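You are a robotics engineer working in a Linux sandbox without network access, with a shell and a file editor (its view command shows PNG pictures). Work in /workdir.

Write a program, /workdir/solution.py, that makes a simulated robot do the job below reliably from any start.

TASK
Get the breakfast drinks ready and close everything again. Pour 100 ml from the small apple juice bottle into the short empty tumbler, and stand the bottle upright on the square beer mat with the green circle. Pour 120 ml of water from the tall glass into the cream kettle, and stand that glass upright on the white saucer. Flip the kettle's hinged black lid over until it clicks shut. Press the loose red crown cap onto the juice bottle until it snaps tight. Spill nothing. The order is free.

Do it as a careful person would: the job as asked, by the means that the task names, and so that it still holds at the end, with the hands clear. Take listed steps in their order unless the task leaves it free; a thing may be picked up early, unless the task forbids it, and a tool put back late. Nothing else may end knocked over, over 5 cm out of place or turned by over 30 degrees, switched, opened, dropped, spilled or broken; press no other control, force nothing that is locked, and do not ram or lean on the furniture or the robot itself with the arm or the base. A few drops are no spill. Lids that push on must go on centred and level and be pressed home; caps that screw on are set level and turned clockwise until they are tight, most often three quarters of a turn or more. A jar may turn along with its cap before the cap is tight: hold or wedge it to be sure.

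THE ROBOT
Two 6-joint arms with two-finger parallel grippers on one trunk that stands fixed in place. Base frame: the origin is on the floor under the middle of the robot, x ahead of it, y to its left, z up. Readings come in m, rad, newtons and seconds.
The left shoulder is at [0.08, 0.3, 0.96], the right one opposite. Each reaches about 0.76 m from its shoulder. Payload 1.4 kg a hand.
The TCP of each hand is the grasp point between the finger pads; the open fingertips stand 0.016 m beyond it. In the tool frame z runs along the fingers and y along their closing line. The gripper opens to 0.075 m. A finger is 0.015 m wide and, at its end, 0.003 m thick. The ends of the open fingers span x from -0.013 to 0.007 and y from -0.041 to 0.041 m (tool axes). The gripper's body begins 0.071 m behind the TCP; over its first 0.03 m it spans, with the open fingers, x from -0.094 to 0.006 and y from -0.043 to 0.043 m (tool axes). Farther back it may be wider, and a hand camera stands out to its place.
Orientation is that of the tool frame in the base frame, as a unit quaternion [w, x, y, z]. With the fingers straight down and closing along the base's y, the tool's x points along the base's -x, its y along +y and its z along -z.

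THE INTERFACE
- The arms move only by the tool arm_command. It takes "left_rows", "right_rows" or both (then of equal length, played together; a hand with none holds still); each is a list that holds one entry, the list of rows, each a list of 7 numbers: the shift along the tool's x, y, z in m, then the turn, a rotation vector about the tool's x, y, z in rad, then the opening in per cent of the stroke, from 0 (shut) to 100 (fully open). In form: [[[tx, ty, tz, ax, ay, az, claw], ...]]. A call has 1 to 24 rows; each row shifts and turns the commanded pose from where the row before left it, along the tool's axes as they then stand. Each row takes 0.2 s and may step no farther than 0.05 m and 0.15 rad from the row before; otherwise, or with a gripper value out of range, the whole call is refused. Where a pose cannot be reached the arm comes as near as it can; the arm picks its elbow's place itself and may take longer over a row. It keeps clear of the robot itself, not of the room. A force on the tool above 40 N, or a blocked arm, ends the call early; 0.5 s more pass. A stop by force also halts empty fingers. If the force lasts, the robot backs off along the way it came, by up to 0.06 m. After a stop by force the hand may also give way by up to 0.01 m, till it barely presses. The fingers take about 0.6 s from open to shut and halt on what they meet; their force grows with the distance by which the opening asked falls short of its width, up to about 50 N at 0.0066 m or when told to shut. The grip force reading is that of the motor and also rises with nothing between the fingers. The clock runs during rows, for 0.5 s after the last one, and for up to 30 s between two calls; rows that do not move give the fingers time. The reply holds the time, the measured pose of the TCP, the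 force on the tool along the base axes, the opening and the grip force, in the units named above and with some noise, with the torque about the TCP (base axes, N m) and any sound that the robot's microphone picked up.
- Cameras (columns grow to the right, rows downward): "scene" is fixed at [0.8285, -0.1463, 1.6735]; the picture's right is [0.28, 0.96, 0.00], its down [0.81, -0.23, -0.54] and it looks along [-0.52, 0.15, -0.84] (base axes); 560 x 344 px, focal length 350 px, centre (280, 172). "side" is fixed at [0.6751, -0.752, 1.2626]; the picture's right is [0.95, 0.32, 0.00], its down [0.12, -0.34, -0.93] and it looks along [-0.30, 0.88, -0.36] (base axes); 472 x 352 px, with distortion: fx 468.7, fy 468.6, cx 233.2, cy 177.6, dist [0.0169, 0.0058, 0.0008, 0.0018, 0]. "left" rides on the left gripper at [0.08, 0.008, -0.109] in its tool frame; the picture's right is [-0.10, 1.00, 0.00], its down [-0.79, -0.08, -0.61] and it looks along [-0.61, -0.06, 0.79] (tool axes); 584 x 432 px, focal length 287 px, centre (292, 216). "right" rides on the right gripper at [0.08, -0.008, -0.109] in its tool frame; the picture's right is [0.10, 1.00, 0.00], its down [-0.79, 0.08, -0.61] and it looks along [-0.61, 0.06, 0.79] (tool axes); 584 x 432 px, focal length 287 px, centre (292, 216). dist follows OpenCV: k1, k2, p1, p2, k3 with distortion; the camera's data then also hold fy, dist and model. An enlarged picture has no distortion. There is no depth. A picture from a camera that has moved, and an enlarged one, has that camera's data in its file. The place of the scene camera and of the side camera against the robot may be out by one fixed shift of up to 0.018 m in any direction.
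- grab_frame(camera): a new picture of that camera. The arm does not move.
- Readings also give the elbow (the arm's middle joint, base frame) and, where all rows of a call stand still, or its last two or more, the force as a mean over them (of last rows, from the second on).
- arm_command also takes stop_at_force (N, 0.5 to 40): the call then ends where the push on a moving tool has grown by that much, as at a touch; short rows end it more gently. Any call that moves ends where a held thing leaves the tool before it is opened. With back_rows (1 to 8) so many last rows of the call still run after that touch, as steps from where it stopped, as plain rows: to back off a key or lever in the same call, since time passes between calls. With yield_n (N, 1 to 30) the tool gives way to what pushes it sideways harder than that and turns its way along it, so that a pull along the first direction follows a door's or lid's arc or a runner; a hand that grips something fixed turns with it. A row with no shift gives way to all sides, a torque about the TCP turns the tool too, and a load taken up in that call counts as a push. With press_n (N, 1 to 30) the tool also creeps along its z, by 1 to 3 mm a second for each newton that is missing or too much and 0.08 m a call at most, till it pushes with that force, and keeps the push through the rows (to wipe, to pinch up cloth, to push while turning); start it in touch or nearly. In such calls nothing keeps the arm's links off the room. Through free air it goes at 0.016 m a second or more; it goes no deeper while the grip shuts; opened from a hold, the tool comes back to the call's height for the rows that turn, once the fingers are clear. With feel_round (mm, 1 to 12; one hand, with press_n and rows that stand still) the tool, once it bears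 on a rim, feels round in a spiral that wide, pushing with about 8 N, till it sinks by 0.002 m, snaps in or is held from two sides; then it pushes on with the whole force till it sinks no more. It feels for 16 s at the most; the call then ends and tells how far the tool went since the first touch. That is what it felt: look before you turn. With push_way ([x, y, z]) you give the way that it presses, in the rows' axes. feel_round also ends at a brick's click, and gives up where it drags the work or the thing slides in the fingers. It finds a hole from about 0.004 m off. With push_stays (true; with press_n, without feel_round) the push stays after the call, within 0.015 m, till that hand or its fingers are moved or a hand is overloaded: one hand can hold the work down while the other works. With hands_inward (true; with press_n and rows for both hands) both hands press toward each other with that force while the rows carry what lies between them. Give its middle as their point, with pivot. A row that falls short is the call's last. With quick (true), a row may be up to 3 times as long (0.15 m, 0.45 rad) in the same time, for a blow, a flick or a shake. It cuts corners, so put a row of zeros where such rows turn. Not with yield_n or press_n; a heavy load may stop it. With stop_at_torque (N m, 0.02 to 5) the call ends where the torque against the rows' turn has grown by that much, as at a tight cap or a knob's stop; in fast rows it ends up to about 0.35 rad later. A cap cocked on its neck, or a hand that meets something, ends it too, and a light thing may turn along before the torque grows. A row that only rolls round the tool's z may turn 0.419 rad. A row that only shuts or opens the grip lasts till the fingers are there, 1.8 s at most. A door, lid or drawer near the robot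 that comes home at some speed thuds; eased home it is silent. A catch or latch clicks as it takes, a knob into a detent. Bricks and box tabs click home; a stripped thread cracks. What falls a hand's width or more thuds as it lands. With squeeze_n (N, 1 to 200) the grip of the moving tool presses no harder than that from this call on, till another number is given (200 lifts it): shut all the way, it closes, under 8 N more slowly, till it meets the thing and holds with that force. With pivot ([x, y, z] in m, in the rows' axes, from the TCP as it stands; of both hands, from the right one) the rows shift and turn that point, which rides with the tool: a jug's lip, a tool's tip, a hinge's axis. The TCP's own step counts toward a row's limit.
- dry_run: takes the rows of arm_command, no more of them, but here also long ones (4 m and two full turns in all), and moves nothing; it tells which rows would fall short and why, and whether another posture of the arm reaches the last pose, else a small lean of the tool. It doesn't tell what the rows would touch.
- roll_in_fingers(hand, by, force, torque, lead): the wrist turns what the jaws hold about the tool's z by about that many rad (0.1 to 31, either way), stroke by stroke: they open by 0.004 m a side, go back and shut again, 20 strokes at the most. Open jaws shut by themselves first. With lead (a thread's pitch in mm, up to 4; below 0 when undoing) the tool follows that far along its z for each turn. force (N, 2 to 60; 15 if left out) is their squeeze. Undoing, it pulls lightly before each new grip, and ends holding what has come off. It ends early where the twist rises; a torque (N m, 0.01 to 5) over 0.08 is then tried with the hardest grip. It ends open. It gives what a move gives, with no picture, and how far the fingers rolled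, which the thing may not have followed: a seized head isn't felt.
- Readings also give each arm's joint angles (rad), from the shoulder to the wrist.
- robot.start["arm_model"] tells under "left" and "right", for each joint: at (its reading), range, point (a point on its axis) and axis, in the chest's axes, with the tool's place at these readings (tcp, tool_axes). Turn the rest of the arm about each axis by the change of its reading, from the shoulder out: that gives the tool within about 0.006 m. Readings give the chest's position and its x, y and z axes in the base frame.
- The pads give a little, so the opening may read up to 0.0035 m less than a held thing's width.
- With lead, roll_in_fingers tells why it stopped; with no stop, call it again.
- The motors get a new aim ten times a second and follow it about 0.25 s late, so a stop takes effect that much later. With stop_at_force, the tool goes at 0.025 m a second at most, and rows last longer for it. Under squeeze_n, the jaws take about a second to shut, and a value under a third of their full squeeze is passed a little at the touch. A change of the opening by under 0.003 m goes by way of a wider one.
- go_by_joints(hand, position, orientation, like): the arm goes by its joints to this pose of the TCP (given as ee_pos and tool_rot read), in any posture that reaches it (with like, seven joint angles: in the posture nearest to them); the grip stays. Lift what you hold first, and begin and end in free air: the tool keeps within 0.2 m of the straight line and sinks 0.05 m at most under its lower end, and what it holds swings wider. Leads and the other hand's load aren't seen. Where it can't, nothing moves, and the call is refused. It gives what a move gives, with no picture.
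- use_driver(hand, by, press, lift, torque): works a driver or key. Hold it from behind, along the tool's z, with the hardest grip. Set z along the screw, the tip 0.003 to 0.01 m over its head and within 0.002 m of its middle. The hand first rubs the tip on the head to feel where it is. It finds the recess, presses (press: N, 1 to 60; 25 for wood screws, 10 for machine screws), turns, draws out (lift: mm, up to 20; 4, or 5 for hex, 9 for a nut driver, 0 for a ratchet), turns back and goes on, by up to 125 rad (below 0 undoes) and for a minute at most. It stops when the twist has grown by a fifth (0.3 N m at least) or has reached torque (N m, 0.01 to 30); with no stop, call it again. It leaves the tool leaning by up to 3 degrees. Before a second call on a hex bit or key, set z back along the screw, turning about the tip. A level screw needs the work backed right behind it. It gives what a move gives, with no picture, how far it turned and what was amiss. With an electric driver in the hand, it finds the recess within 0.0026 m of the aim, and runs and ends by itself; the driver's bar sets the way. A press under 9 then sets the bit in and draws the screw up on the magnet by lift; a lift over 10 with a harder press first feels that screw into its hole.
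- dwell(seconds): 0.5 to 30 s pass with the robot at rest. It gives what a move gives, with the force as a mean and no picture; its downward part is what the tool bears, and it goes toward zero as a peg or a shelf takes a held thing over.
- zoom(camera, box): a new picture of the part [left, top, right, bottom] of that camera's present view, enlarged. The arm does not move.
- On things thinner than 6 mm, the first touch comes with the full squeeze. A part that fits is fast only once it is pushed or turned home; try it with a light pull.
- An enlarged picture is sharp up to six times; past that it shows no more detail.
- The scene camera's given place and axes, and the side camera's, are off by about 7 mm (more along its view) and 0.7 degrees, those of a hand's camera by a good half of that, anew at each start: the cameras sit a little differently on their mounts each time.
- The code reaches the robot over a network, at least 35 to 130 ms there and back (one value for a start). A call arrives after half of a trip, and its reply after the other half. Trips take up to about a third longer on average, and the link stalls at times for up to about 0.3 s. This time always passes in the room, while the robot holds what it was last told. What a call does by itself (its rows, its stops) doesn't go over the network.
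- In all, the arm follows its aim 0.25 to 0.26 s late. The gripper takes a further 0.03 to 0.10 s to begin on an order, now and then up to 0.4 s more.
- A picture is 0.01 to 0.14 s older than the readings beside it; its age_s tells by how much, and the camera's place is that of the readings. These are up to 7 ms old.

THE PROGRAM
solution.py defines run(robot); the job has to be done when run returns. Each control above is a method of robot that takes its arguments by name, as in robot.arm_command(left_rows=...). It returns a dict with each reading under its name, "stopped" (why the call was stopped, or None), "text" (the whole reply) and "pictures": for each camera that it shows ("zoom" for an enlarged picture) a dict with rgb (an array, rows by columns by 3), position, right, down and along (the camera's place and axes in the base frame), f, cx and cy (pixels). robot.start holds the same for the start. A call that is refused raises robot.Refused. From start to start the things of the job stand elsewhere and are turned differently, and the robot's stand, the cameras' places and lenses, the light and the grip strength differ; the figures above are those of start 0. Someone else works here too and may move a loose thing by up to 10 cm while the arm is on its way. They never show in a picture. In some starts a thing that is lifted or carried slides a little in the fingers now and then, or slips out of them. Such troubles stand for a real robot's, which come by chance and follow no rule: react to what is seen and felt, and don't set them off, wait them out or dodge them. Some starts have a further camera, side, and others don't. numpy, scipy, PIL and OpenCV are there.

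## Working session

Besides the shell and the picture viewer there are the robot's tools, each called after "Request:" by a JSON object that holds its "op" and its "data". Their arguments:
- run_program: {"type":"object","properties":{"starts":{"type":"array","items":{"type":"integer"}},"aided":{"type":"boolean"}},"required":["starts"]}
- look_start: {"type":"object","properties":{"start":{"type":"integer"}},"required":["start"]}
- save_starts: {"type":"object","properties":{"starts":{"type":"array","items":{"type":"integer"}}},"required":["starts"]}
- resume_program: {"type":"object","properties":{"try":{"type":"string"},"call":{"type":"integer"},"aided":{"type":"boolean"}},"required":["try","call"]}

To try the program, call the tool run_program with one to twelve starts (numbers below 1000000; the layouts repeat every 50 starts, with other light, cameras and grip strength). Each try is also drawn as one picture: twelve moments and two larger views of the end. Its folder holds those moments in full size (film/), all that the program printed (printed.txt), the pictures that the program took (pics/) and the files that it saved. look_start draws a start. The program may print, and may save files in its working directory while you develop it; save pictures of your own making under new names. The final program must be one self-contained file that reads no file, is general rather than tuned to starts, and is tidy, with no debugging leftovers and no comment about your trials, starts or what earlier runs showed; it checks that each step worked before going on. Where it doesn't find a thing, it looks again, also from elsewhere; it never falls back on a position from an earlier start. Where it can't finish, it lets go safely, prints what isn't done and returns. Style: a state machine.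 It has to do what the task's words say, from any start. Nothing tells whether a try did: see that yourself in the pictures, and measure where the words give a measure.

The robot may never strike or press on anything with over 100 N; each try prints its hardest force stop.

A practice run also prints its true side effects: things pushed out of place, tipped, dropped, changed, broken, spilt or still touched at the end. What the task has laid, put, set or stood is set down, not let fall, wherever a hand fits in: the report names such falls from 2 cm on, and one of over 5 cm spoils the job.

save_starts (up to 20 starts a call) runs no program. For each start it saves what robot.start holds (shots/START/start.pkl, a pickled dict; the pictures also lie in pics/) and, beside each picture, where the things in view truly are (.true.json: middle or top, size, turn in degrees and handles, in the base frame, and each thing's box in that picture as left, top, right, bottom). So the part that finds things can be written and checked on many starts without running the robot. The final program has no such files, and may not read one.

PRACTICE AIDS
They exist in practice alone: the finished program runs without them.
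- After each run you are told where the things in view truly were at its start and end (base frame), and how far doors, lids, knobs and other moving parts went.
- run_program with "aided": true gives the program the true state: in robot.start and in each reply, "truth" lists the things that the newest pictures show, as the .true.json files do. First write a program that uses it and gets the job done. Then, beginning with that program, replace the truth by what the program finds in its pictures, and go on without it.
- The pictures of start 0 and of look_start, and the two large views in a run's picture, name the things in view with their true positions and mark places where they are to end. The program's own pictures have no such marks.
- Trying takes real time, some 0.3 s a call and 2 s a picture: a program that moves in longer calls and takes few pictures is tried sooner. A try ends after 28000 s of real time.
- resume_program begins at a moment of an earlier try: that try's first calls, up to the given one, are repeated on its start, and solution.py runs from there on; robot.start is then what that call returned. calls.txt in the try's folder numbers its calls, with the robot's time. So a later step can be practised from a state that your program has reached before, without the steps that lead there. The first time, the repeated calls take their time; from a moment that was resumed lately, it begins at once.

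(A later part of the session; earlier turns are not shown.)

```bash
cd /workdir; grep -v settle runs/007_start7/out.txt | cut -c1-190
```

```text
[3] bottle left 0.020270342655000523 [np.float64(0.019688820604941905), np.float64(0.021059007055434953), np.float64(0.027041464905328112)]
[15] before true [0.581, 0.233, 0.841] 0 model [0.58  0.233 0.841] w 0.0752 0.1 [-2.7, 0.2, 2.4]
[16] gripped true [0.581, 0.233, 0.841] 0 model [0.581 0.234 0.84 ] w 0.0554 54.9 [-3.5, 0.1, 1.3]
[18] lifted true [0.568, 0.235, 0.843] 5 model [0.569 0.235 0.845] w 0.0554 54.8 [4.2, -0.5, -7.7]
[22] lifted true [0.582, 0.232, 0.88] 1 model [0.582 0.233 0.882] w 0.0554 54.4 [-0.6, -0.2, -5.0]
[23] pour 0.027041464905328112 [-85.5307  77.164 ] 0.06324626175304468 0.005282085876237527
[28] ready true [0.762, 0.352, 0.99] 0 model [0.762 0.352 0.996] w 0.0554 54.8 [7.7, 0.1, -5.1]
[33] tilted true [0.769, 0.272, 0.89] 69 model [0.771 0.263 0.887] w 0.0554 54.8 [-9.1, 2.7, -1.5]
[35] tilt 71.5 read 70.6 true [0.77, 0.273, 0.89] 70 model [0.771 0.264 0.887] w 0.0554 55.0 [-17.1, 3.8, -1.3]
[39] tilt 74.0 read 73.3 true [0.77, 0.275, 0.893] 73 model [0.772 0.265 0.89 ] w 0.0553 55.4 [-9.6, 1.6, -2.3]
[43] tilt 76.5 read 75.9 true [0.77, 0.275, 0.896] 76 model [0.772 0.266 0.892] w 0.0553 55.1 [-6.2, 1.2, -3.1]
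[47] tilt 79.0 read 78.1 true [0.771, 0.276, 0.899] 78 model [0.773 0.267 0.895] w 0.0553 54.5 [-3.6, 0.9, -2.2]
[51] tilt 81.5 read 81.1 true [0.771, 0.277, 0.902] 81 model [0.773 0.268 0.897] w 0.0553 54.7 [-16.7, 3.4, -1.0]
[55] tilt 84.0 read 83.5 true [0.771, 0.278, 0.907] 83 model [0.773 0.268 0.901] w 0.0553 54.0 [-8.6, 2.1, -2.9]
[59] tilt 86.5 read 86.0 true [0.773, 0.277, 0.915] 86 model [0.775 0.267 0.909] w 0.0553 54.3 [-4.1, 0.4, -2.5]
[65] back true [0.766, 0.349, 0.975] 1 model [0.766 0.35  0.98 ] w 0.0553 54.4 [1.3, -0.6, -4.2]
[72] over true [0.382, 0.209, 0.882] 2 model [0.382 0.214 0.885] w 0.0553 54.4 [-2.5, -0.1, -2.2]
[74] down 0.02 [-2.6 -0.2 -3.4] true [0.385, 0.209, 0.867] 2 model [0.385 0.214 0.868] w 0.0553 54.4 [-0.5, 0.7, 0.5]
[75] down 0.012 [-2.5 -0.3 -3.5] true [0.385, 0.209, 0.859] 2 model [0.384 0.214 0.86 ] w 0.0553 54.0 [-0.9, 0.5, 1.0]
[76] down 0.008 [-2.3 -0.5 -3.3] true [0.385, 0.209, 0.855] 2 model [0.384 0.214 0.856] w 0.0553 54.0 [0.1, -0.2, -0.8]
[77] down 0.004 [-2.6 -0.2 -3.4] true [0.385, 0.209, 0.851] 2 model [0.384 0.214 0.852] w 0.0553 53.9 [0.7, 1.2, 2.3]
[78] down 0 [-2.2 -0.7 -4.3] true [0.385, 0.209, 0.848] 2 model [0.384 0.215 0.849] w 0.0553 54.3 [-0.4, 0.6, 2.9]
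[79] down -0.004 [-2.4  0.  -4.8] true [0.385, 0.208, 0.844] 3 model [0.384 0.214 0.846] w 0.0553 54.6 [-0.8, -0.1, 1.5]
[80] down -0.008 [-3.3  1.2 -8.9] true [0.386, 0.208, 0.845] 4 model [0.385 0.213 0.846] w 0.0553 54.5 [-1.9, 1.2, 5.6]
[81] down -0.012 [ -3.8   2.3 -12.6] true [0.387, 0.206, 0.845] 4 model [0.385 0.212 0.845] w 0.0548 54.5 [-2.2, 1.6, 5.7]
[83] open true [0.386, 0.21, 0.843] 0 model [0.383 0.213 0.845] w 0.0751 0.1 [-1.0, -0.2, -2.8]
[84] away true [0.386, 0.21, 0.843] 0 model [0.341 0.277 0.93 ] w 0.0751 0.1 [-0.1, -5.0, -1.8]
[87] glass right 0.018015559025521717 [np.float64(0.03435769292749568), np.float64(0.030642424846226913), np.float64(0.015787174431469472)]
[97] before true [0.515, 0.091, 0.821] 0 model [0.515 0.093 0.821] w 0.0751 0.1 [1.7, 2.3, -0.7]
[98] gripped true [0.514, 0.092, 0.821] 1 model [0.515 0.093 0.821] w 0.0603 54.4 [-1.1, -0.3, 1.1]
[100] lifted true [0.504, 0.083, 0.823] 4 model [0.505 0.084 0.825] w 0.0602 53.4 [4.2, 2.9, -6.3]
[104] lifted true [0.517, 0.092, 0.859] 2 model [0.518 0.092 0.863] w 0.0602 53.3 [3.9, 4.8, -7.1]
[105] pour 0.015787174431469472 [104.2875 -67.0751] 0.1502499075573479 0.011153870780677639
[110] ready true [0.663, -0.292, 1.175] 2 model [ 0.663 -0.291  1.175] w 0.0595 52.8 [6.4, 0.7, -1.9]
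[115] tilted true [0.647, -0.229, 1.098] 54 model [ 0.648 -0.233  1.098] w 0.0595 52.8 [-6.8, -1.2, -7.7]
[117] tilt 57.5 read 56.7 true [0.648, -0.234, 1.102] 57 model [ 0.649 -0.235  1.102] w 0.0595 52.4 [1.9, -0.2, -2.4]
[120] tilt 61.0 read 60.2 true [0.65, -0.234, 1.104] 61 model [ 0.65  -0.236  1.104] w 0.0595 52.8 [1.9, 0.5, -1.7]
[123] tilt 64.5 read 63.9 true [0.65, -0.235, 1.108] 64 model [ 0.651 -0.237  1.108] w 0.0595 52.8 [0.5, -0.6, -3.2]
[126] tilt 68.0 read 67.1 true [0.651, -0.234, 1.109] 68 model [ 0.652 -0.236  1.109] w 0.0598 52.5 [-1.1, -1.0, -3.2]
[129] tilt 71.5 read 71.1 true [0.653, -0.234, 1.116] 71 model [ 0.653 -0.236  1.116] w 0.0598 52.0 [6.7, 1.8, 0.4]
[132] tilt 75.0 read 74.6 true [0.654, -0.233, 1.121] 75 model [ 0.654 -0.236  1.121] w 0.0598 51.8 [0.8, -0.4, -1.2]
[135] tilt 78.5 read 78.4 true [0.655, -0.233, 1.127] 79 model [ 0.655 -0.235  1.127] w 0.0598 52.2 [0.5, -0.2, -3.1]
[140] back true [0.678, -0.291, 1.197] 6 model [ 0.678 -0.292  1.196] w 0.0599 52.2 [8.4, -0.1, 2.1]
[145] over true [0.367, -0.145, 0.869] 4 model [ 0.367 -0.146  0.866] w 0.0598 51.6 [-1.6, -0.1, -0.1]
[147] down 0.02 [-0.1  0.7 -1.3] true [0.367, -0.145, 0.849] 4 model [ 0.366 -0.146  0.846] w 0.0598 51.4 [0.0, -0.3, 0.1]
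[148] down 0.012 [-0.7  0.1 -2.5] true [0.368, -0.144, 0.843] 4 model [ 0.367 -0.145  0.839] w 0.0598 51.1 [0.4, -1.3, 0.3]
[149] down 0.008 [-0.1  0.8 -1.8] true [0.367, -0.145, 0.838] 4 model [ 0.366 -0.146  0.835] w 0.0598 51.4 [1.1, -0.7, -0.6]
[150] down 0.004 [-0.1  0.5 -1.9] true [0.367, -0.144, 0.834] 4 model [ 0.366 -0.145  0.831] w 0.0598 50.9 [-0.3, -0.7, -0.2]
[151] down 0 [-0.3  0.6 -1.9] true [0.367, -0.144, 0.83] 4 model [ 0.367 -0.145  0.827] w 0.0598 50.9 [-0.1, 0.1, 3.1]
[152] down -0.004 [-0.9 -0.2 -5. ] true [0.368, -0.144, 0.829] 5 model [ 0.368 -0.145  0.826] w 0.0598 51.8 [-1.4, -0.2, 3.0]
[153] down -0.008 [-0.9 -1.  -9.1] true [0.369, -0.143, 0.83] 6 model [ 0.368 -0.144  0.826] w 0.0598 51.5 [-1.4, -0.6, 2.6]
[154] down -0.012 [ -0.4  -1.8 -13. ] true [0.368, -0.141, 0.83] 6 model [ 0.368 -0.143  0.826] w 0.0598 51.8 [-2.6, 0.0, 5.2]
[156] open true [0.372, -0.142, 0.828] 0 model [ 0.37  -0.143  0.83 ] w 0.0748 0.1 [0.9, 0.4, -3.8]
[157] away true [0.372, -0.142, 0.828] 0 model [ 0.348 -0.192  0.92 ] w 0.0748 0.0 [0.1, 2.5, -2.7]
```

```bash
cd /workdir; ls; ls src tools runs; wc -l src/*.py; cat src/a_geometry.py src/b_things.py
```

```text
pics
runs
shots
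solution.py
src
start0
tools
view
runs:
003_start0
004_start0
005_start0
005_start2
005_start7
006_start1
006_start11
006_start5
007_start10
007_start7
007_start8

src:
a_geometry.py
b_things.py
c_planning.py
dev.py
devbase.py
exp1.py
exp2.py
exp3.py
exp4.py
exp_arm.py
kin.py

tools:
mont.py
overlay.py
plantest.py
runio.py
sfm.py
sfm2.py
truth.py
  167 src/a_geometry.py
   95 src/b_things.py
  226 src/c_planning.py
   30 src/dev.py
   52 src/devbase.py
   44 src/exp1.py
   24 src/exp2.py
   15 src/exp3.py
   45 src/exp4.py
   60 src/exp_arm.py
   60 src/kin.py
  818 total
import itertools

import cv2
import numpy as np
from scipy import ndimage
from scipy.spatial.transform import Rotation

# ---------------------------------------------------------------------------------------------------------------
# Poses are 4 x 4 matrices in the base frame; most helpers also take stacks of them.
# ---------------------------------------------------------------------------------------------------------------

UP = np.array([0.0, 0.0, 1.0])
TABLE_Z = 0.746
rad = np.radians


def unit(v):
    v = np.asarray(v, float)
    return v / np.maximum(np.linalg.norm(v, axis=-1, keepdims=True), 1e-12)


def heading(angle):
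    angle = np.asarray(angle, float)
    return np.stack([np.cos(angle), np.sin(angle), np.zeros_like(angle)], -1)


def bearing(v):
    return np.arctan2(v[..., 1], v[..., 0])


def wrap(angle):
    return (angle + np.pi) % (2 * np.pi) - np.pi


def rot(vector):
    vector = np.asarray(vector, float)
    return Rotation.from_rotvec(vector.reshape(-1, 3)).as_matrix().reshape(vector.shape + (3,))


def rotvec(matrix):
    return Rotation.from_matrix(matrix.reshape(-1, 3, 3)).as_rotvec().reshape(matrix.shape[:-1])


def rot_about(axis, angle):
    """Rotation about the coordinate axis 0, 1 or 2."""
    angle = np.asarray(angle, float)
    out = np.zeros(angle.shape + (3, 3))
    i, j = (axis + 1) % 3, (axis + 2) % 3
    out[..., axis, axis] = 1
    out[..., i, i] = out[..., j, j] = np.cos(angle)
    out[..., j, i] = np.sin(angle)
    out[..., i, j] = -np.sin(angle)
    return out


def pose(place=(0, 0, 0), axes=np.eye(3)):
    place = np.asarray(place, float)
    out = np.zeros(np.broadcast_shapes(place.shape[:-1], axes.shape[:-2]) + (4, 4))
    out[..., :3, :3], out[..., :3, 3], out[..., 3, 3] = axes, place, 1
    return out


def shifted(frame, by):
    return pose(frame[..., :3, 3] + by, frame[..., :3, :3])


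def apply(frame, points):
    """Points (n, 3) given in a frame, or in each of a stack of frames, in the parent's axes."""
    return np.asarray(points, float) @ np.swapaxes(frame[..., :3, :3], -1, -2) + frame[..., None, :3, 3]


def tool_axes(yaw, pitch, roll=0.0):
    """Tool axes with the fingers pointing along yaw and by pitch below the horizon."""
    return rot_about(2, yaw) @ rot_about(1, np.asarray(pitch) + np.pi / 2) @ rot_about(2, roll)


def gap_between(a, b):
    """Distance and angle between poses."""
    cosine = ((a[..., :3, :3] * b[..., :3, :3]).sum((-1, -2)) - 1) / 2
    return np.linalg.norm(a[..., :3, 3] - b[..., :3, 3], axis=-1), np.arccos(np.clip(cosine, -1, 1))


def blend(a, b, share):
    share = np.asarray(share, float)[..., None]
    turn = rotvec(np.swapaxes(a[..., :3, :3], -1, -2) @ b[..., :3, :3])
    return pose(a[..., :3, 3] + share * (b[..., :3, 3] - a[..., :3, 3]), a[..., :3, :3] @ rot(share * turn))


def densify(path, step=0.02, turn=0.12):
    out = [np.asarray(path[:1])]
    for a, b in zip(path[:-1], path[1:]):
        distance, angle = gap_between(a, b)
        count = max(1, int(np.ceil(max(distance / step, angle / turn))))
        out.append(blend(a, b, np.arange(1, count + 1) / count))
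    return np.concatenate(out)


# ---------------------------------------------------------------------------------------------------------------
# The arms. Angles: base yaw, shoulder, elbow, wrist pitch, wrist yaw, roll, with the same signs for both arms.
# ---------------------------------------------------------------------------------------------------------------

SIDE = {"left": 1.0, "right": -1.0}
UPPER_ARM, FOREARM, FOREARM_BEND, WRIST_LINK = 0.264, 0.2522, 0.2402, 0.074
WRIST_TO_TCP = np.array([0.044, 0.0, 0.1663])
JOINT_LOW = np.array([-1.9, -1.536, 0.035, -1.536, -1.536, -2.06])
JOINT_HIGH = np.array([1.9, 2.06, 3.05, 1.536, 1.536, 2.06])
STROKE = 0.075
FINGER_END = 0.016


def arm_base(hand):
    return np.array([0.06, 0.3 * SIDE[hand], 0.96])


def inverse_kinematics(hand, tool):
    """Joint angles for tool poses, and the slack (rad) to the nearest limit, below zero where out of reach."""
    axes = tool[..., :3, :3]
    wrist = tool[..., :3, 3] - axes @ WRIST_TO_TCP - arm_base(hand)
    yaw, radius = bearing(wrist), np.hypot(wrist[..., 0], wrist[..., 1])
    local = rot_about(2, -yaw) @ axes
    sideways = np.arcsin(np.clip(local[..., 1, 2], -1, 1))
    pitch = np.pi / 2 + np.arctan2(-local[..., 2, 2], local[..., 0, 2])
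    pitch = np.where(pitch < -0.5, pitch + 2 * np.pi, pitch)
    out, up = radius - 0.02 - WRIST_LINK * np.sin(pitch), wrist[..., 2] - WRIST_LINK * np.cos(pitch)
    cosine = (out ** 2 + up ** 2 - UPPER_ARM ** 2 - FOREARM ** 2) / (2 * UPPER_ARM * FOREARM)
    bend = np.arccos(np.clip(cosine, -1, 1))
    shoulder = np.arctan2(out, up) - np.arctan2(FOREARM * np.sin(bend), UPPER_ARM + FOREARM * np.cos(bend))
    elbow = bend + FOREARM_BEND
    rest = rot_about(0, sideways) @ rot_about(1, -pitch) @ local
    joints = np.stack([yaw, shoulder, elbow, pitch - shoulder - elbow, sideways, bearing(rest[..., :, 0])], -1)
    slack = np.minimum(joints - JOINT_LOW, JOINT_HIGH - joints).min(-1)
    slack = np.minimum.reduce([slack, (0.97 - cosine) * 2, (radius - 0.07) * 5, 1.4 - np.abs(sideways)])
    return joints, slack


def links(hand, joints):
    """Shoulder and elbow places, the frame of the wrist link, and the tool pose."""
    plane = rot_about(2, joints[..., 0])
    upper, fore, pitch = np.moveaxis(np.cumsum(joints[..., 1:4], -1), -1, 0)
    shoulder = arm_base(hand) + 0.02 * plane[..., 0]
    elbow = shoulder + UPPER_ARM * (plane @ rot_about(1, upper))[..., 2]
    wrist = pose(elbow + FOREARM * (plane @ rot_about(1, fore - FOREARM_BEND))[..., 2], plane @ rot_about(1, pitch))
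    axes = wrist[..., :3, :3] @ rot_about(0, -joints[..., 4]) @ rot_about(2, joints[..., 5])
    return shoulder, elbow, wrist, pose(wrist[..., :3, 3] + WRIST_LINK * wrist[..., :3, 2] + axes @ WRIST_TO_TCP, axes)


def finger_balls(width):
    """Balls (x, y, z, radius) in the tool frame that cover both fingers; the two tips come first."""
    finger = np.array([[-0.002, 0.001, 0.008, 0.009], [-0.006, 0.003, -0.008, 0.012], [-0.010, 0.006, -0.028, 0.017],
                       [-0.010, 0.011, -0.055, 0.019], [-0.040, 0.010, -0.056, 0.018], [-0.076, 0.009, -0.069, 0.019]])
    finger[:, 1] += width / 2
    return np.stack([finger, finger * [1, -1, 1, 1]], 1).reshape(-1, 4)


HAND_BALLS = np.array([[x, y, -0.085, 0.018] for x in (-0.011, -0.044, -0.077) for y in (-0.028, 0.0, 0.028)]
                      + [[-0.044, 0, z, 0.033] for z in (-0.115, -0.145, -0.175)]
                      + [[x, 0, -0.123, 0.011] for x in (0.0, 0.02, 0.04, 0.06)] + [[0.083, 0, -0.121, 0.022]])
WRIST_BALLS = np.array([[-0.066, 0, 0.07, 0.046], [-0.03, 0, 0.03, 0.036], [0, 0, 0, 0.046]])


def arm_balls(hand, joints, on_tool):
    """Centres and radii of the balls that cover what rides on the tool, the wrist, the forearm and the elbow."""
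    _, elbow, wrist, tool = links(hand, joints)
    shares = np.linspace(0, 0.8, 5)[:, None]
    forearm = elbow[..., None, :] * (1 - shares) + wrist[..., None, :3, 3] * shares
    centres = np.concatenate([apply(tool, on_tool[:, :3]), apply(wrist, WRIST_BALLS[:, :3]), forearm], -2)
    return centres, np.concatenate([on_tool[:, 3], WRIST_BALLS[:, 3], np.full(len(shares), 0.052)])


# ---------------------------------------------------------------------------------------------------------------
# The things on the table. Profiles are rows of (height, radius); a thing's place is the middle of its foot.
# ---------------------------------------------------------------------------------------------------------------

class Vessel:
    """A body of revolution that holds liquid."""

    def __init__(self, outer, inner):
        self.outer, self.inner = np.array(outer), np.array(inner)
        self.height, self.mouth = self.outer[-1]
        self.radius = self.outer[:, 1].max()
        self.levels = np.linspace(self.inner[0, 0], self.height, 300)
        self.bores = np.interp(self.levels, *self.inner.T)
        self.slice_ml = 1e6 * (self.levels[1] - self.levels[0])

    def outer_radius(self, height):
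        return np.interp(height, *self.outer.T)

    def bore(self, height):
        return np.interp(height, *self.inner.T)

    def volume(self, level):
        """Millilitres in the upright vessel when filled to this height above its foot."""
        areas = np.pi * self.bores ** 2
        return np.interp(level, self.levels, (np.cumsum(areas) - areas / 2 - areas[0] / 2) * self.slice_ml)

    def level_of(self, volume):
        return np.interp(volume, self.volume(self.levels), self.levels)

    def tilt_keeping(self, volume):
        """The tilt at which just this many millilitres stay inside."""
        tilts = rad(np.linspace(110, 5, 211))[:, None]
        cut = np.clip((self.bores[-1] - (self.height - self.levels) / np.tan(tilts)) / self.bores, -1, 1)
        kept = (self.bores ** 2 * (np.arccos(cut) - cut * np.sqrt(1 - cut ** 2))).sum(1) * self.slice_ml
        return float(np.interp(volume, kept, tilts[:, 0]))

    def balls(self):
        """Balls (x, y, z, radius) that cover the vessel: along its axis and round its foot and mouth."""
        heights = np.linspace(0.028, self.height - self.mouth, 6)
        core = np.column_stack([0 * heights, 0 * heights, heights, self.outer_radius(heights)])
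        ring = heading(np.arange(8) * np.pi / 4)
        edges = [np.column_stack([ring * (r - 0.006) + UP * h, np.full(8, 0.007)])
                 for h, r in ((0.006, self.outer[1, 1]), (self.height - 0.006, self.mouth))]
        return np.vstack([core] + edges)


VESSELS = {
    "bottle": Vessel([(0, 0.025), (0.004, 0.0278), (0.097, 0.0278), (0.12, 0.0235), (0.14, 0.0178), (0.158, 0.013),
                      (0.19, 0.0125)],
                     [(0.006, 0.0252), (0.097, 0.0252), (0.12, 0.021), (0.14, 0.0152), (0.158, 0.0104), (0.19, 0.0098)]),
    "glass": Vessel([(0, 0.0275), (0.002, 0.0286), (0.15, 0.0304)], [(0.0135, 0.0265), (0.15, 0.0282)]),
    "tumbler": Vessel([(0, 0.0337), (0.002, 0.0349), (0.088, 0.0392)], [(0.015, 0.033), (0.088, 0.0367)]),
    "kettle": Vessel([(0, 0.076), (0.016, 0.078), (0.196, 0.06)], [(0.02, 0.075), (0.196, 0.057)]),
}
MAT_SIDE, MAT_HEIGHT, MAT_CIRCLE = 0.095, 0.003, 0.036
SAUCER_RADIUS, SAUCER_HEIGHT, SAUCER_FLOOR = 0.06, 0.014, 0.005
CAP_RADIUS, CAP_HEIGHT = 0.0148, 0.008
LID_OPEN, LID_RADIUS, LID_MIDDLE, LID_THICKNESS = rad(82), 0.056, 0.0575, 0.012
LID_HINGE = np.array([0.0615, 0.0, 0.199])
LID_KNOB = np.array([-0.0745, 0.0, 0.02])
SWITCH = 0.111 * heading(rad(-60)) + 0.022 * UP


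def lid_frame(kettle, angle):
    """Frame at the hinge, z out of the lid's top, the lid along -x. The kettle's own x points to its handle."""
    return kettle @ pose(LID_HINGE, rot_about(1, angle))


def posts_of(name, frame, lid_angle):
    """Upright rounded cylinders (x, y, radius, bottom, top, padding) that cover a thing."""
    x, y, z = frame[:3, 3]
    if name == "bottle":
        steps = [(0.028, 0.11), (0.025, 0.128), (0.021, 0.145), (0.016, 0.194)]
    elif name == "kettle":
        steps = [(0.078, 0.06), (0.073, 0.12), (0.067, 0.16), (0.063, 0.196)]
    elif name in VESSELS:
        steps = [(VESSELS[name].radius, VESSELS[name].height)]
    else:
        steps = {"saucer": [(SAUCER_RADIUS, SAUCER_HEIGHT)], "cap": [(CAP_RADIUS, CAP_HEIGHT)], "mat": []}[name]
    posts = [[x, y, radius, z, z + top, 0] for radius, top in steps]
    if name == "kettle":
        parts = apply(frame, [[0.125, 0, 0], [0.1, 0, 0], [0.078, 0, 0], [-0.06, 0, 0], SWITCH])
        spans = [(0.014, 0.04, 0.19), (0.014, 0.03, 0.197), (0.014, 0.03, 0.197), (0.019, 0.16, 0.196), (0.022, 0, 0.035)]
        posts += [[p[0], p[1], radius, z + low, z + top, 0] for p, (radius, low, top) in zip(parts, spans)]
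        if lid_angle is not None:
            posts += lid_posts(frame, lid_angle)
    return posts


def lid_posts(kettle, angle):
    ring = np.vstack([0.046 * heading(np.arange(14) * np.pi / 7), 0.022 * heading(np.arange(6) * np.pi / 3)])
    points = apply(lid_frame(kettle, angle), np.vstack([ring - [LID_MIDDLE, 0, 0], LID_KNOB]))
    return [[x, y, 0, z, z, 0.011] for x, y, z in points]
```

```bash
cd /workdir; cat src/c_planning.py src/dev.py src/exp_arm.py src/exp4.py
```

```text
# ---------------------------------------------------------------------------------------------------------------
# Planning: every choice of a pose or a path is the one with the most room to things, robot and joint limits.
# ---------------------------------------------------------------------------------------------------------------

AMPLE = 0.035
GRIP_DEPTH = 0.005
APPROACH = 0.085
LIFT = 0.04
NO_BALLS = np.zeros((0, 4))
ROBOT_POSTS = [[-0.05, 0, 0.035, 0, 2, 0], [0.06, 0.3, 0.05, 0, 0.99, 0], [0.06, -0.3, 0.05, 0, 0.99, 0]]
CLUTTER_HEIGHT = 0.15
GRIPS = {"bottle": [(15, 0.084), (21, 0.082), (27, 0.084), (32, 0.088)],
         "glass": [(20, 0.08), (27, 0.08), (10, 0.11), (15, 0.095), (25, 0.095), (35, 0.1), (45, 0.11)]}


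def hand_balls(width=STROKE):
    return np.vstack([finger_balls(width), HAND_BALLS])


def balls_in_hand(name, grip):
    """The balls of a vessel in the tool frame; grip is the vessel's pose in that frame."""
    balls = VESSELS[name].balls()
    return np.column_stack([apply(grip, balls[:, :3]), balls[:, 3]])


def post_distance(centres, radii, posts):
    posts = np.asarray(posts, np.float32)
    centres = centres.astype(np.float32)[..., None, :]
    out = np.hypot(centres[..., 0] - posts[:, 0], centres[..., 1] - posts[:, 1]) - posts[:, 2]
    over = np.maximum(posts[:, 3] - centres[..., 2], centres[..., 2] - posts[:, 4])
    distance = np.hypot(np.maximum(out, 0), np.maximum(over, 0)) + np.minimum(np.maximum(out, over), 0) - posts[:, 5]
    return (distance.min(-1) - radii).min(-1)


class Space:
    """What one arm has to keep clear of. The table beyond the things of the job counts as cluttered."""

    def __init__(self, hand, things, lid_angle, parked, without=()):
        self.hand = hand
        self.posts = list(ROBOT_POSTS)
        for name, frame in things.items():
            if name not in without:
                self.posts += posts_of(name, frame, lid_angle)
        other = "left" if hand == "right" else "right"
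        centres, radii = arm_balls(other, parked[other], np.array([[0, 0, -0.03, 0.06], [-0.04, 0, -0.1, 0.07],
                                                                  [0.07, 0, -0.12, 0.04]]))
        self.posts += [[x, y, 0, z, z, r + 0.02] for (x, y, z), r in zip(centres, radii)]
        self.far = max(frame[0, 3] for frame in things.values()) + 0.07

    def room(self, tools, balls, load=NO_BALLS, resting=False, reaching_down=0):
        """Least distance for each tool pose. A resting load and the first few balls may touch the table."""
        flat = tools.reshape(-1, 4, 4)
        joints, slack = inverse_kinematics(self.hand, flat)
        room = np.minimum(slack * 0.2, 0.1)
        on_tool = np.vstack([balls, load])
        reachable = np.flatnonzero(slack > 0)
        for part in np.array_split(reachable, len(reachable) // 400 + 1):
            centres, radii = arm_balls(self.hand, joints[part], on_tool)
            x, y, z = np.moveaxis(centres, -1, 0)
            floor = z - TABLE_Z
            floor[:, :reaching_down] = 1
            if resting:
                floor[:, len(balls):len(on_tool)] = 1
            crossbar = np.hypot(np.maximum(x - 0.15, 0), np.maximum(z - 0.865, 0))
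            clutter = np.maximum(np.minimum(self.far - x, 0.65 - np.abs(y)), z - TABLE_Z - CLUTTER_HEIGHT)
            fixed = (np.minimum.reduce([floor + 0.008, crossbar, clutter + 0.01]) - radii).min(-1)
            shoulder, elbow, _, _ = links(self.hand, joints[part])
            along = unit(elbow - shoulder)[:, None]
            offset = centres[:, :len(on_tool)] - shoulder[:, None]
            offset -= along * np.clip((offset * along).sum(-1, keepdims=True), 0, UPPER_ARM)
            own = (np.linalg.norm(offset, axis=-1) - on_tool[:, 3]).min(-1) - 0.045
            room[part] = np.minimum.reduce([room[part], fixed, own, post_distance(centres, radii, self.posts)])
        return room.reshape(tools.shape[:-2])

    def route(self, start, goal, balls, load=NO_BALLS, level=False):
        """Corner poses of a short, free path, or None. A level path turns the tool about the vertical only."""
        rng = np.random.default_rng(0)
        ends = self.room(np.array([start, goal]), balls, load)

        def shortfall(path):
            poses = densify(path, 0.015, 0.1)
            wanted = np.full(len(poses), 0.03)
            for end, room in zip((start, goal), ends):
                distance, angle = gap_between(poses, end)
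                wanted = np.minimum(wanted, room - 0.003 + 0.15 * (distance + 0.1 * angle))
            joints, _ = inverse_kinematics(self.hand, poses)
            if np.abs(np.diff(joints, axis=0)).max(initial=0) > 0.6:
                return 1.0
            return (wanted - self.room(poses, balls, load)).max()

        def raised(frame, height):
            return shifted(frame, UP * max(0, height - frame[2, 3]))

        heights = max(start[2, 3], goal[2, 3]) + np.array([0, 0.04, 0.08, 0.13, 0.19])
        paths = [[start, goal]] + [[start, raised(start, h), raised(goal, h), goal] for h in heights]
        middles = blend(start, goal, rng.uniform(0.1, 0.9, 600))
        turns = rng.normal(0, 0.45, (600, 3)) * (UP if level else 1)
        middles = pose(middles[:, :3, 3] + rng.normal([-0.03, 0, 0.06], [0.1, 0.1, 0.07], (600, 3)),
                       rot(turns) @ middles[:, :3, :3])
        for middle in middles[self.room(middles, balls, load) > 0.03][:70]:
            lifts = rng.integers(0, 2, 2)
            paths.append([start] + [raised(start, middle[2, 3])] * lifts[0] + [middle]
                         + [raised(goal, middle[2, 3])] * lifts[1] + [goal])
        paths.sort(key=lambda path: np.dot([1, 0.1], np.sum(gap_between(np.array(path[:-1]), np.array(path[1:])), 1)))
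        best, least = None, 0.018
        for path in paths:
            lack = shortfall(path)
            if lack <= 0:
                return path
            if lack < least:
                best, least = path, lack
        return best


def side_grip(pitch, height):
    """A vessel's pose in the tool frame when it is gripped from the side at this height."""
    axes = tool_axes(0, pitch)
    return np.linalg.inv(pose(UP * height + GRIP_DEPTH * axes[:, 2], axes))


def standing_tools(place, grip, yaws):
    """Tool poses that hold a vessel upright at a place."""
    return pose(place, rot_about(2, yaws)) @ np.linalg.inv(grip)


def plan_stand(space, name, place, grip):
    """The best tool pose at a standing vessel, the shift to where the open hand is clear of it, and the merit."""
    vessel = VESSELS[name]
    yaws, slopes = (grid.ravel() for grid in np.meshgrid(rad(np.arange(-130, 131, 5.0)), [0.3, 0.8, 1.6, 4.0]))
    tools = standing_tools(place, grip, yaws)
    over_top = place[2] + vessel.height + 0.045 - tools[:, 2, 3]
    aways = (UP * slopes[:, None] - heading(yaws)) * np.minimum(APPROACH, over_top / slopes)[:, None]
    outward = shifted(tools[:, None], np.linspace(0, 1, 5)[:, None] * aways[:, None])
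    upward = shifted(tools[:, None], np.array([0, LIFT / 2, LIFT])[:, None] * UP)
    room = np.minimum.reduce([
        space.room(outward, hand_balls()).min(1),
        space.room(upward, hand_balls(2 * vessel.radius), balls_in_hand(name, grip), resting=True).min(1),
        post_distance(apply(outward, HAND_BALLS[:, :3]), HAND_BALLS[:, 3], posts_of(name, pose(place), None)).min(1) + 0.012])
    wrist_yaw = inverse_kinematics(space.hand, tools)[0][:, 4]
    merit = np.minimum(room, AMPLE) - 0.003 * np.abs(wrist_yaw) - 0.001 * np.abs(slopes - 0.8)
    best = merit.argmax()
    return tools[best], aways[best], merit[best]


def search(merit_of, low, high, count=1500):
    """The best parameters between two bounds, by sampling and narrowing in; also their merit."""
    rng = np.random.default_rng(0)
    low, high = np.array(low, float), np.array(high, float)
    samples = rng.uniform(low, high, (count, len(low)))
    for spread in (0.08, 0.04, 0.02):
        best = samples[np.argsort(-merit_of(samples))[:12]]
        samples = np.vstack([best, np.repeat(best, 20, 0) + rng.normal(0, spread, (240, len(low))) * (high - low)])
        samples = np.clip(samples, low, high)
    merits = merit_of(samples)
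    return samples[merits.argmax()], merits.max()


class Pour:
    """Poses of a vessel that tilts toward a receiver, with its lip over the receiver once it can flow.

    way: the direction of the tilt; turn: the hand's yaw from it; gap: the lip's height over the rim; short, aside:
    the lip's place from the middle of the opening; unwind: how far the hand yaws back as the vessel comes upright.
    """

    def __init__(self, name, receiver, first_tilt, choice):
        self.vessel, self.receiver, self.first_tilt = VESSELS[name], VESSELS[receiver], first_tilt
        self.way, self.turn, self.gap, self.short, self.aside, self.unwind = np.moveaxis(choice, -1, 0)

    def vessel_pose(self, receiver_place, tilt):
        toward, across = heading(self.way), heading(self.way + np.pi / 2)

        def axes_at(angle, spin):
            return rot(across * np.asarray(angle)[..., None]) @ rot_about(2, self.way + self.turn + spin)

        flowing = np.maximum(tilt, self.first_tilt)
        lip = self.vessel.mouth * heading(-self.turn) + self.vessel.height * UP
        over = self.receiver.height + self.gap + 0.03 * np.maximum(1 / np.tan(flowing), 0)
        aim = receiver_place - self.short[..., None] * toward + self.aside[..., None] * across + over[..., None] * UP
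        foot = aim - (axes_at(flowing, 0) @ lip[..., None])[..., 0]
        upright = np.asarray(np.clip(1 - tilt / self.first_tilt, 0, 1))
        return pose(foot + 0.05 * np.sqrt(upright)[..., None] * UP, axes_at(tilt, self.unwind * upright))


def plan_pour(space, name, receiver, place, grip, tilt_range):
    """The best way to pour from a held vessel into the receiver at a place; also its merit."""
    first, last = tilt_range
    tilts = np.array([0, first / 3, 2 * first / 3, first, (first + last) / 2, last])
    balls, load = hand_balls(2 * VESSELS[name].radius), balls_in_hand(name, grip)
    leeway = VESSELS[receiver].bores[-1] - 0.03

    def merit_of(choices):
        tools = Pour(name, receiver, first, choices[:, None]).vessel_pose(place, tilts) @ np.linalg.inv(grip)
        joints, slack = inverse_kinematics(space.hand, tools)
        good = (slack.min(1) > 0) & (np.abs(np.diff(joints, axis=1)).max((1, 2)) < 1.2)
        room = np.full(len(choices), -0.2)
        room[good] = space.room(tools[good], balls, load).min(1)
        _, turn, gap, short, aside, unwind = choices.T
        return (np.minimum(room + 0.005, AMPLE) - 0.12 * (gap - 0.02) - 0.15 * np.hypot(short - 0.006, aside)
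                - 0.01 * np.cos(turn) ** 2 - 0.003 * np.abs(joints[:, -1, 4]) - 0.003 * np.abs(unwind))

    choice, merit = search(merit_of, [-np.pi, rad(-130), 0.015, 0.005, -leeway / 2, -0.8],
                           [np.pi, rad(130), 0.18, leeway, leeway / 2, 0.8], 5000)
    return Pour(name, receiver, first, choice), merit


def plan_transfer(things, lid_angle, parked, name, receiver, stand, tilt_range):
    """The hand and the side grip that serve best to take, pour and set down a vessel; also the merit."""
    options = []
    for hand in SIDE:
        free = Space(hand, things, lid_angle, parked, [name])
        at_stand = Space(hand, things, lid_angle, parked, [name, stand])
        for pitch, height in GRIPS[name]:
            grip = side_grip(rad(pitch), height)
            ends = [plan_stand(free, name, things[name][:3, 3], grip)[2],
                    plan_stand(at_stand, name, things[stand][:3, 3] + 0.004 * UP, grip)[2]]
            options.append((ends, hand, grip, free))
    best = (-np.inf, None, None)
    for ends, hand, grip, free in sorted(options, key=lambda option: -min(option[0]))[:7]:
        if 0.8 * min(ends) + 0.2 * AMPLE > best[0]:
            merits = ends + [plan_pour(free, name, receiver, things[receiver][:3, 3], grip, tilt_range)[1]]
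            merit = 0.8 * min(merits) + 0.2 * np.mean(merits)
            if merit > best[0]:
                best = (merit, hand, grip, merits)
    return best


import pickle,time
LOG=[]
OUT=open('out.txt','w')
np.set_printoptions(precision=4,suppress=True,linewidth=200)
def say(*a): print('[%d]'%(len(LOG)-1),*a,file=OUT,flush=True)
class Rec:
    def __init__(s,robot): s.r=robot; s.start=robot.start; s.Refused=robot.Refused; s.T={}; s.log('start',{},robot.start,0)
    def log(s,name,kw,rep,dt):
        e={k:v for k,v in rep.items() if k!='pictures'}
        e['pictures']={c:{k:v for k,v in p.items() if k!='rgb'} for c,p in rep.get('pictures',{}).items()}
        for t in rep.get('truth') or []: s.T[t['name']]=t
        LOG.append((name,kw,e,dt))
        with open('log.pkl','ab') as f: pickle.dump(LOG[-1],f)
        extra=[l for l in rep['text'].split('\n') if not l.startswith(('left','right','chest','time','taken')) and 'its own' not in l]
        if extra or rep.get('stopped'): say('   REPLY',name,rep.get('stopped'),extra)
    def __getattr__(s,name):
        def f(**kw):
            t=time.time(); rep=getattr(s.r,name)(**kw); s.log(name,kw,rep,time.time()-t); return rep
        return f
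NAMES={'bottle':'apple juice bottle','tumbler':'whisky tumbler','mat':'beer mat','cap':'crown cap','glass':'highball glass','kettle':'kettle','saucer':'left saucer'}
def things_of(T):
    out={}
    for n,m in NAMES.items():
        if m not in T: continue
        t=T[m]; p=np.array([*t['centre'][:2],t['foot_top_z'][0]]); y=rad(t['yaw'])
        if n=='kettle': p-=0.0315*heading(y)
        out[n]=pose(p,rot_about(2,y))
    return out

class Arm:
    def __init__(self, robot, hand):
        self.robot, self.hand = robot, hand
        self.take(robot.start)
        self.aim, self.claw, self.trim = self.reading, 100.0, np.zeros(6)
    def take(self, reply):
        w, x, y, z = reply[self.hand + "_tool_rot"]
        self.reading = pose(reply[self.hand + "_ee_pos"], Rotation.from_quat([x, y, z, w]).as_matrix())
        self.width, self.reply = reply[self.hand + "_width"], reply
    def send(self, poses, **options):
        rows = []
        for target in poses:
            step = np.linalg.inv(self.aim) @ target
            rows.append([*map(float, step[:3, 3]), *map(float, rotvec(step[:3, :3])), float(self.claw)])
            self.aim = target
        reply = self.robot.arm_command(**{self.hand + "_rows": [rows]}, **options)
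        self.take(reply)
        if reply["stopped"]: self.aim = self.reading
        return reply
    def follow(self, path, speed=0.2, spin=0.6, **options):
        path = np.array(path); self.goal=path[-1]
        path = pose(path[:, :3, 3] + self.trim[:3], rot(self.trim[3:]) @ path[:, :3, :3])
        path = np.concatenate([[self.aim], path])
        distance, angle = gap_between(path[:-1], path[1:])
        marks = np.r_[0, np.cumsum(np.maximum(distance / speed, angle / spin) / 0.2 + 1e-6)]
        calls = int(np.ceil(marks[-1] / 21))
        length = marks[-1] / calls
        count = int(np.ceil(length)) + (2 if length > 1.5 else 0)
        ease = np.minimum(1, np.minimum(np.arange(1, count + 1), np.arange(count, 0, -1)) / 3)
        for call in range(calls):
            at = np.interp(length * (call + np.cumsum(ease) / ease.sum()), marks, np.arange(len(path)))
            index = np.minimum(at.astype(int), len(path) - 2)
            reply = self.send(blend(path[index], path[index + 1], at - index), **options)
            if reply["stopped"]: break
        return reply
    def error(self):
        return np.r_[self.goal[:3, 3] - self.reading[:3, 3], rotvec(self.goal[:3, :3] @ self.reading[:3, :3].T)]
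    def settle(self, within=0.002, tries=4):
        for k in range(tries):
            e = self.error()
            say('    settle',(e[:3]*1e3).round(1),np.degrees(e[3:]).round(1))
            if np.linalg.norm(e[:3]) < within and np.linalg.norm(e[3:]) < 0.012: break
            self.trim += 0.8*e
            self.follow([self.goal])
    def grip(self, claw, **options):
        self.claw = claw
        return self.send([self.aim] * 4, **options)
class Eyes:
    def __init__(s,robot): s.r=robot; s.pics=dict(robot.start['pictures'])
    def grab(s,cam): s.pics[cam]=s.r.grab_frame(camera=cam)['pictures'][cam]
    def zoom(s,cam,c,radius):
        p=s.pics[cam]; H,W=p['rgb'].shape[:2]
        d=np.array(c)-p['position']; z=d@p['along']; u=p['cx']+p['f']*(d@p['right'])/z; v=p['cy']+p['f']*(d@p['down'])/z
        r=p['f']/z*radius
        b=[int(np.clip(u-r,0,W)),int(np.clip(v-r,0,H)),int(np.clip(u+r,0,W)),int(np.clip(v+r,0,H))]
        try: s.r.zoom(camera=cam,box=b)
        except s.r.Refused as e: say('refused',e)
PARKP={h:pose([0.2,0.45*s,1.05],tool_axes(0.7*s,1.1)) for h,s in SIDE.items()}
PARK={h:inverse_kinematics(h,PARKP[h])[0] for h in SIDE}
def run(robot):
    robot=Rec(robot); A={h:Arm(robot,h) for h in SIDE}; E=Eyes(robot)
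    for h in SIDE: A[h].follow([shifted(A[h].aim,[-0.08,0,0.1]),PARKP[h]])
    E.grab('scene')
    W=things_of(robot.T)
    J={'bottle':('tumbler','mat',rad([69,92])),'glass':('kettle','saucer',rad([54,83]))}
    for name in ('bottle','glass'):
        rec,stand,tr=J[name]; V=VESSELS[name]
        m,h,g,ms=plan_transfer(W,LID_OPEN,PARK,name,rec,stand,tr); a=A[h]; say(name,h,m,ms)
        def tell(what):
            t=robot.T[NAMES[name]]; say(what,'true',t['centre'],t['tilt'],'model',apply(a.reading@g,[[0,0,V.height/2]])[0].round(3),'w',a.width,a.reply[h+'_finger_force'],a.reply[h+'_contact_force'])
        sp=Space(h,W,LID_OPEN,PARK,[name]); full=Space(h,W,LID_OPEN,PARK)
        tool,away,m=plan_stand(sp,name,W[name][:3,3],g)
        E.zoom('scene',W[name][:3,3]+UP*V.height/2,0.1)
        a.trim[:]=0; a.follow(full.route(a.aim,shifted(tool,away),hand_balls())); a.settle(); E.grab(h)
        a.follow([shifted(tool,away*0.45)],speed=0.08); a.settle(); E.grab(h)
        a.follow([tool],speed=0.06); a.settle(); E.grab(h); tell('before')
        a.grip(0); tell('gripped'); E.grab(h)
        a.follow([shifted(tool,LIFT*UP)],speed=0.06); tell('lifted'); a.settle(); tell('lifted');E.grab(h)
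        P,m=plan_pour(sp,name,rec,W[rec][:3,3],g,tr); say('pour',m,np.degrees([P.way,P.turn]),P.gap,P.short)
        gi=np.linalg.inv(g); at=lambda t:P.vessel_pose(W[rec][:3,3],rad(t))@gi
        hb,ld=hand_balls(2*V.radius),balls_in_hand(name,g)
        a.follow(sp.route(a.goal,at(0.),hb,ld,level=True),speed=0.12,spin=0.4); a.settle(); tell('ready')
        t0=np.degrees(tr[0])
        a.follow([at(t) for t in np.linspace(0,t0,12)],speed=0.08,spin=0.3); a.settle(); tell('tilted')
        E.grab(h)
        for t in t0+np.arange(1,8)*(2.5 if name=='bottle' else 3.5):
            a.follow([at(t)],speed=0.03,spin=0.06); tell('tilt %.1f read %.1f'%(t,np.degrees(np.arccos((a.reading@g)[2,2]))))
            E.zoom('side',W[rec][:3,3]+UP*(0.08 if name=='bottle' else 0.26),0.1 if name=='bottle' else 0.15)
            a.take(robot.dwell(seconds=2))
            if name=='bottle': E.zoom('scene',W[rec][:3,3]+UP*0.05,0.07)
        E.grab(h)
        a.follow([at(u) for u in np.linspace(t,0,14)],speed=0.08,spin=0.3); tell('back')
        E.zoom('scene',(a.reading@g)[:3,3]+UP*V.height/2,0.1); E.grab(h)
        sp2=Space(h,W,LID_OPEN,PARK,[name,stand])
        tool,away,m=plan_stand(sp2,name,W[stand][:3,3]+0.004*UP,g)
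        a.follow(sp.route(a.goal,shifted(tool,LIFT*UP),hb,ld,level=True),speed=0.12,spin=0.4); a.settle(); tell('over'); E.grab(h)
        for dz in (0.02,0.012,0.008,0.004,0,-0.004,-0.008,-0.012):
            a.follow([shifted(tool,dz*UP)],speed=0.04); tell('down %g %s'%(dz,(a.error()[:3]*1e3).round(1)))
        a.follow([shifted(tool,-0.002*UP)],speed=0.04)
        a.grip(100); tell('open')
        a.follow([shifted(tool,away)],speed=0.06); tell('away')
        W=things_of(robot.T)
        a.trim[:]=0; a.follow(Space(h,W,LID_OPEN,PARK).route(a.goal,PARKP[h],hand_balls()))
        E.zoom('scene',W[name][:3,3]+UP*V.height/2,0.1); E.zoom('scene',W[rec][:3,3]+UP*0.05,0.07 if name=='bottle' else 0.2)
```

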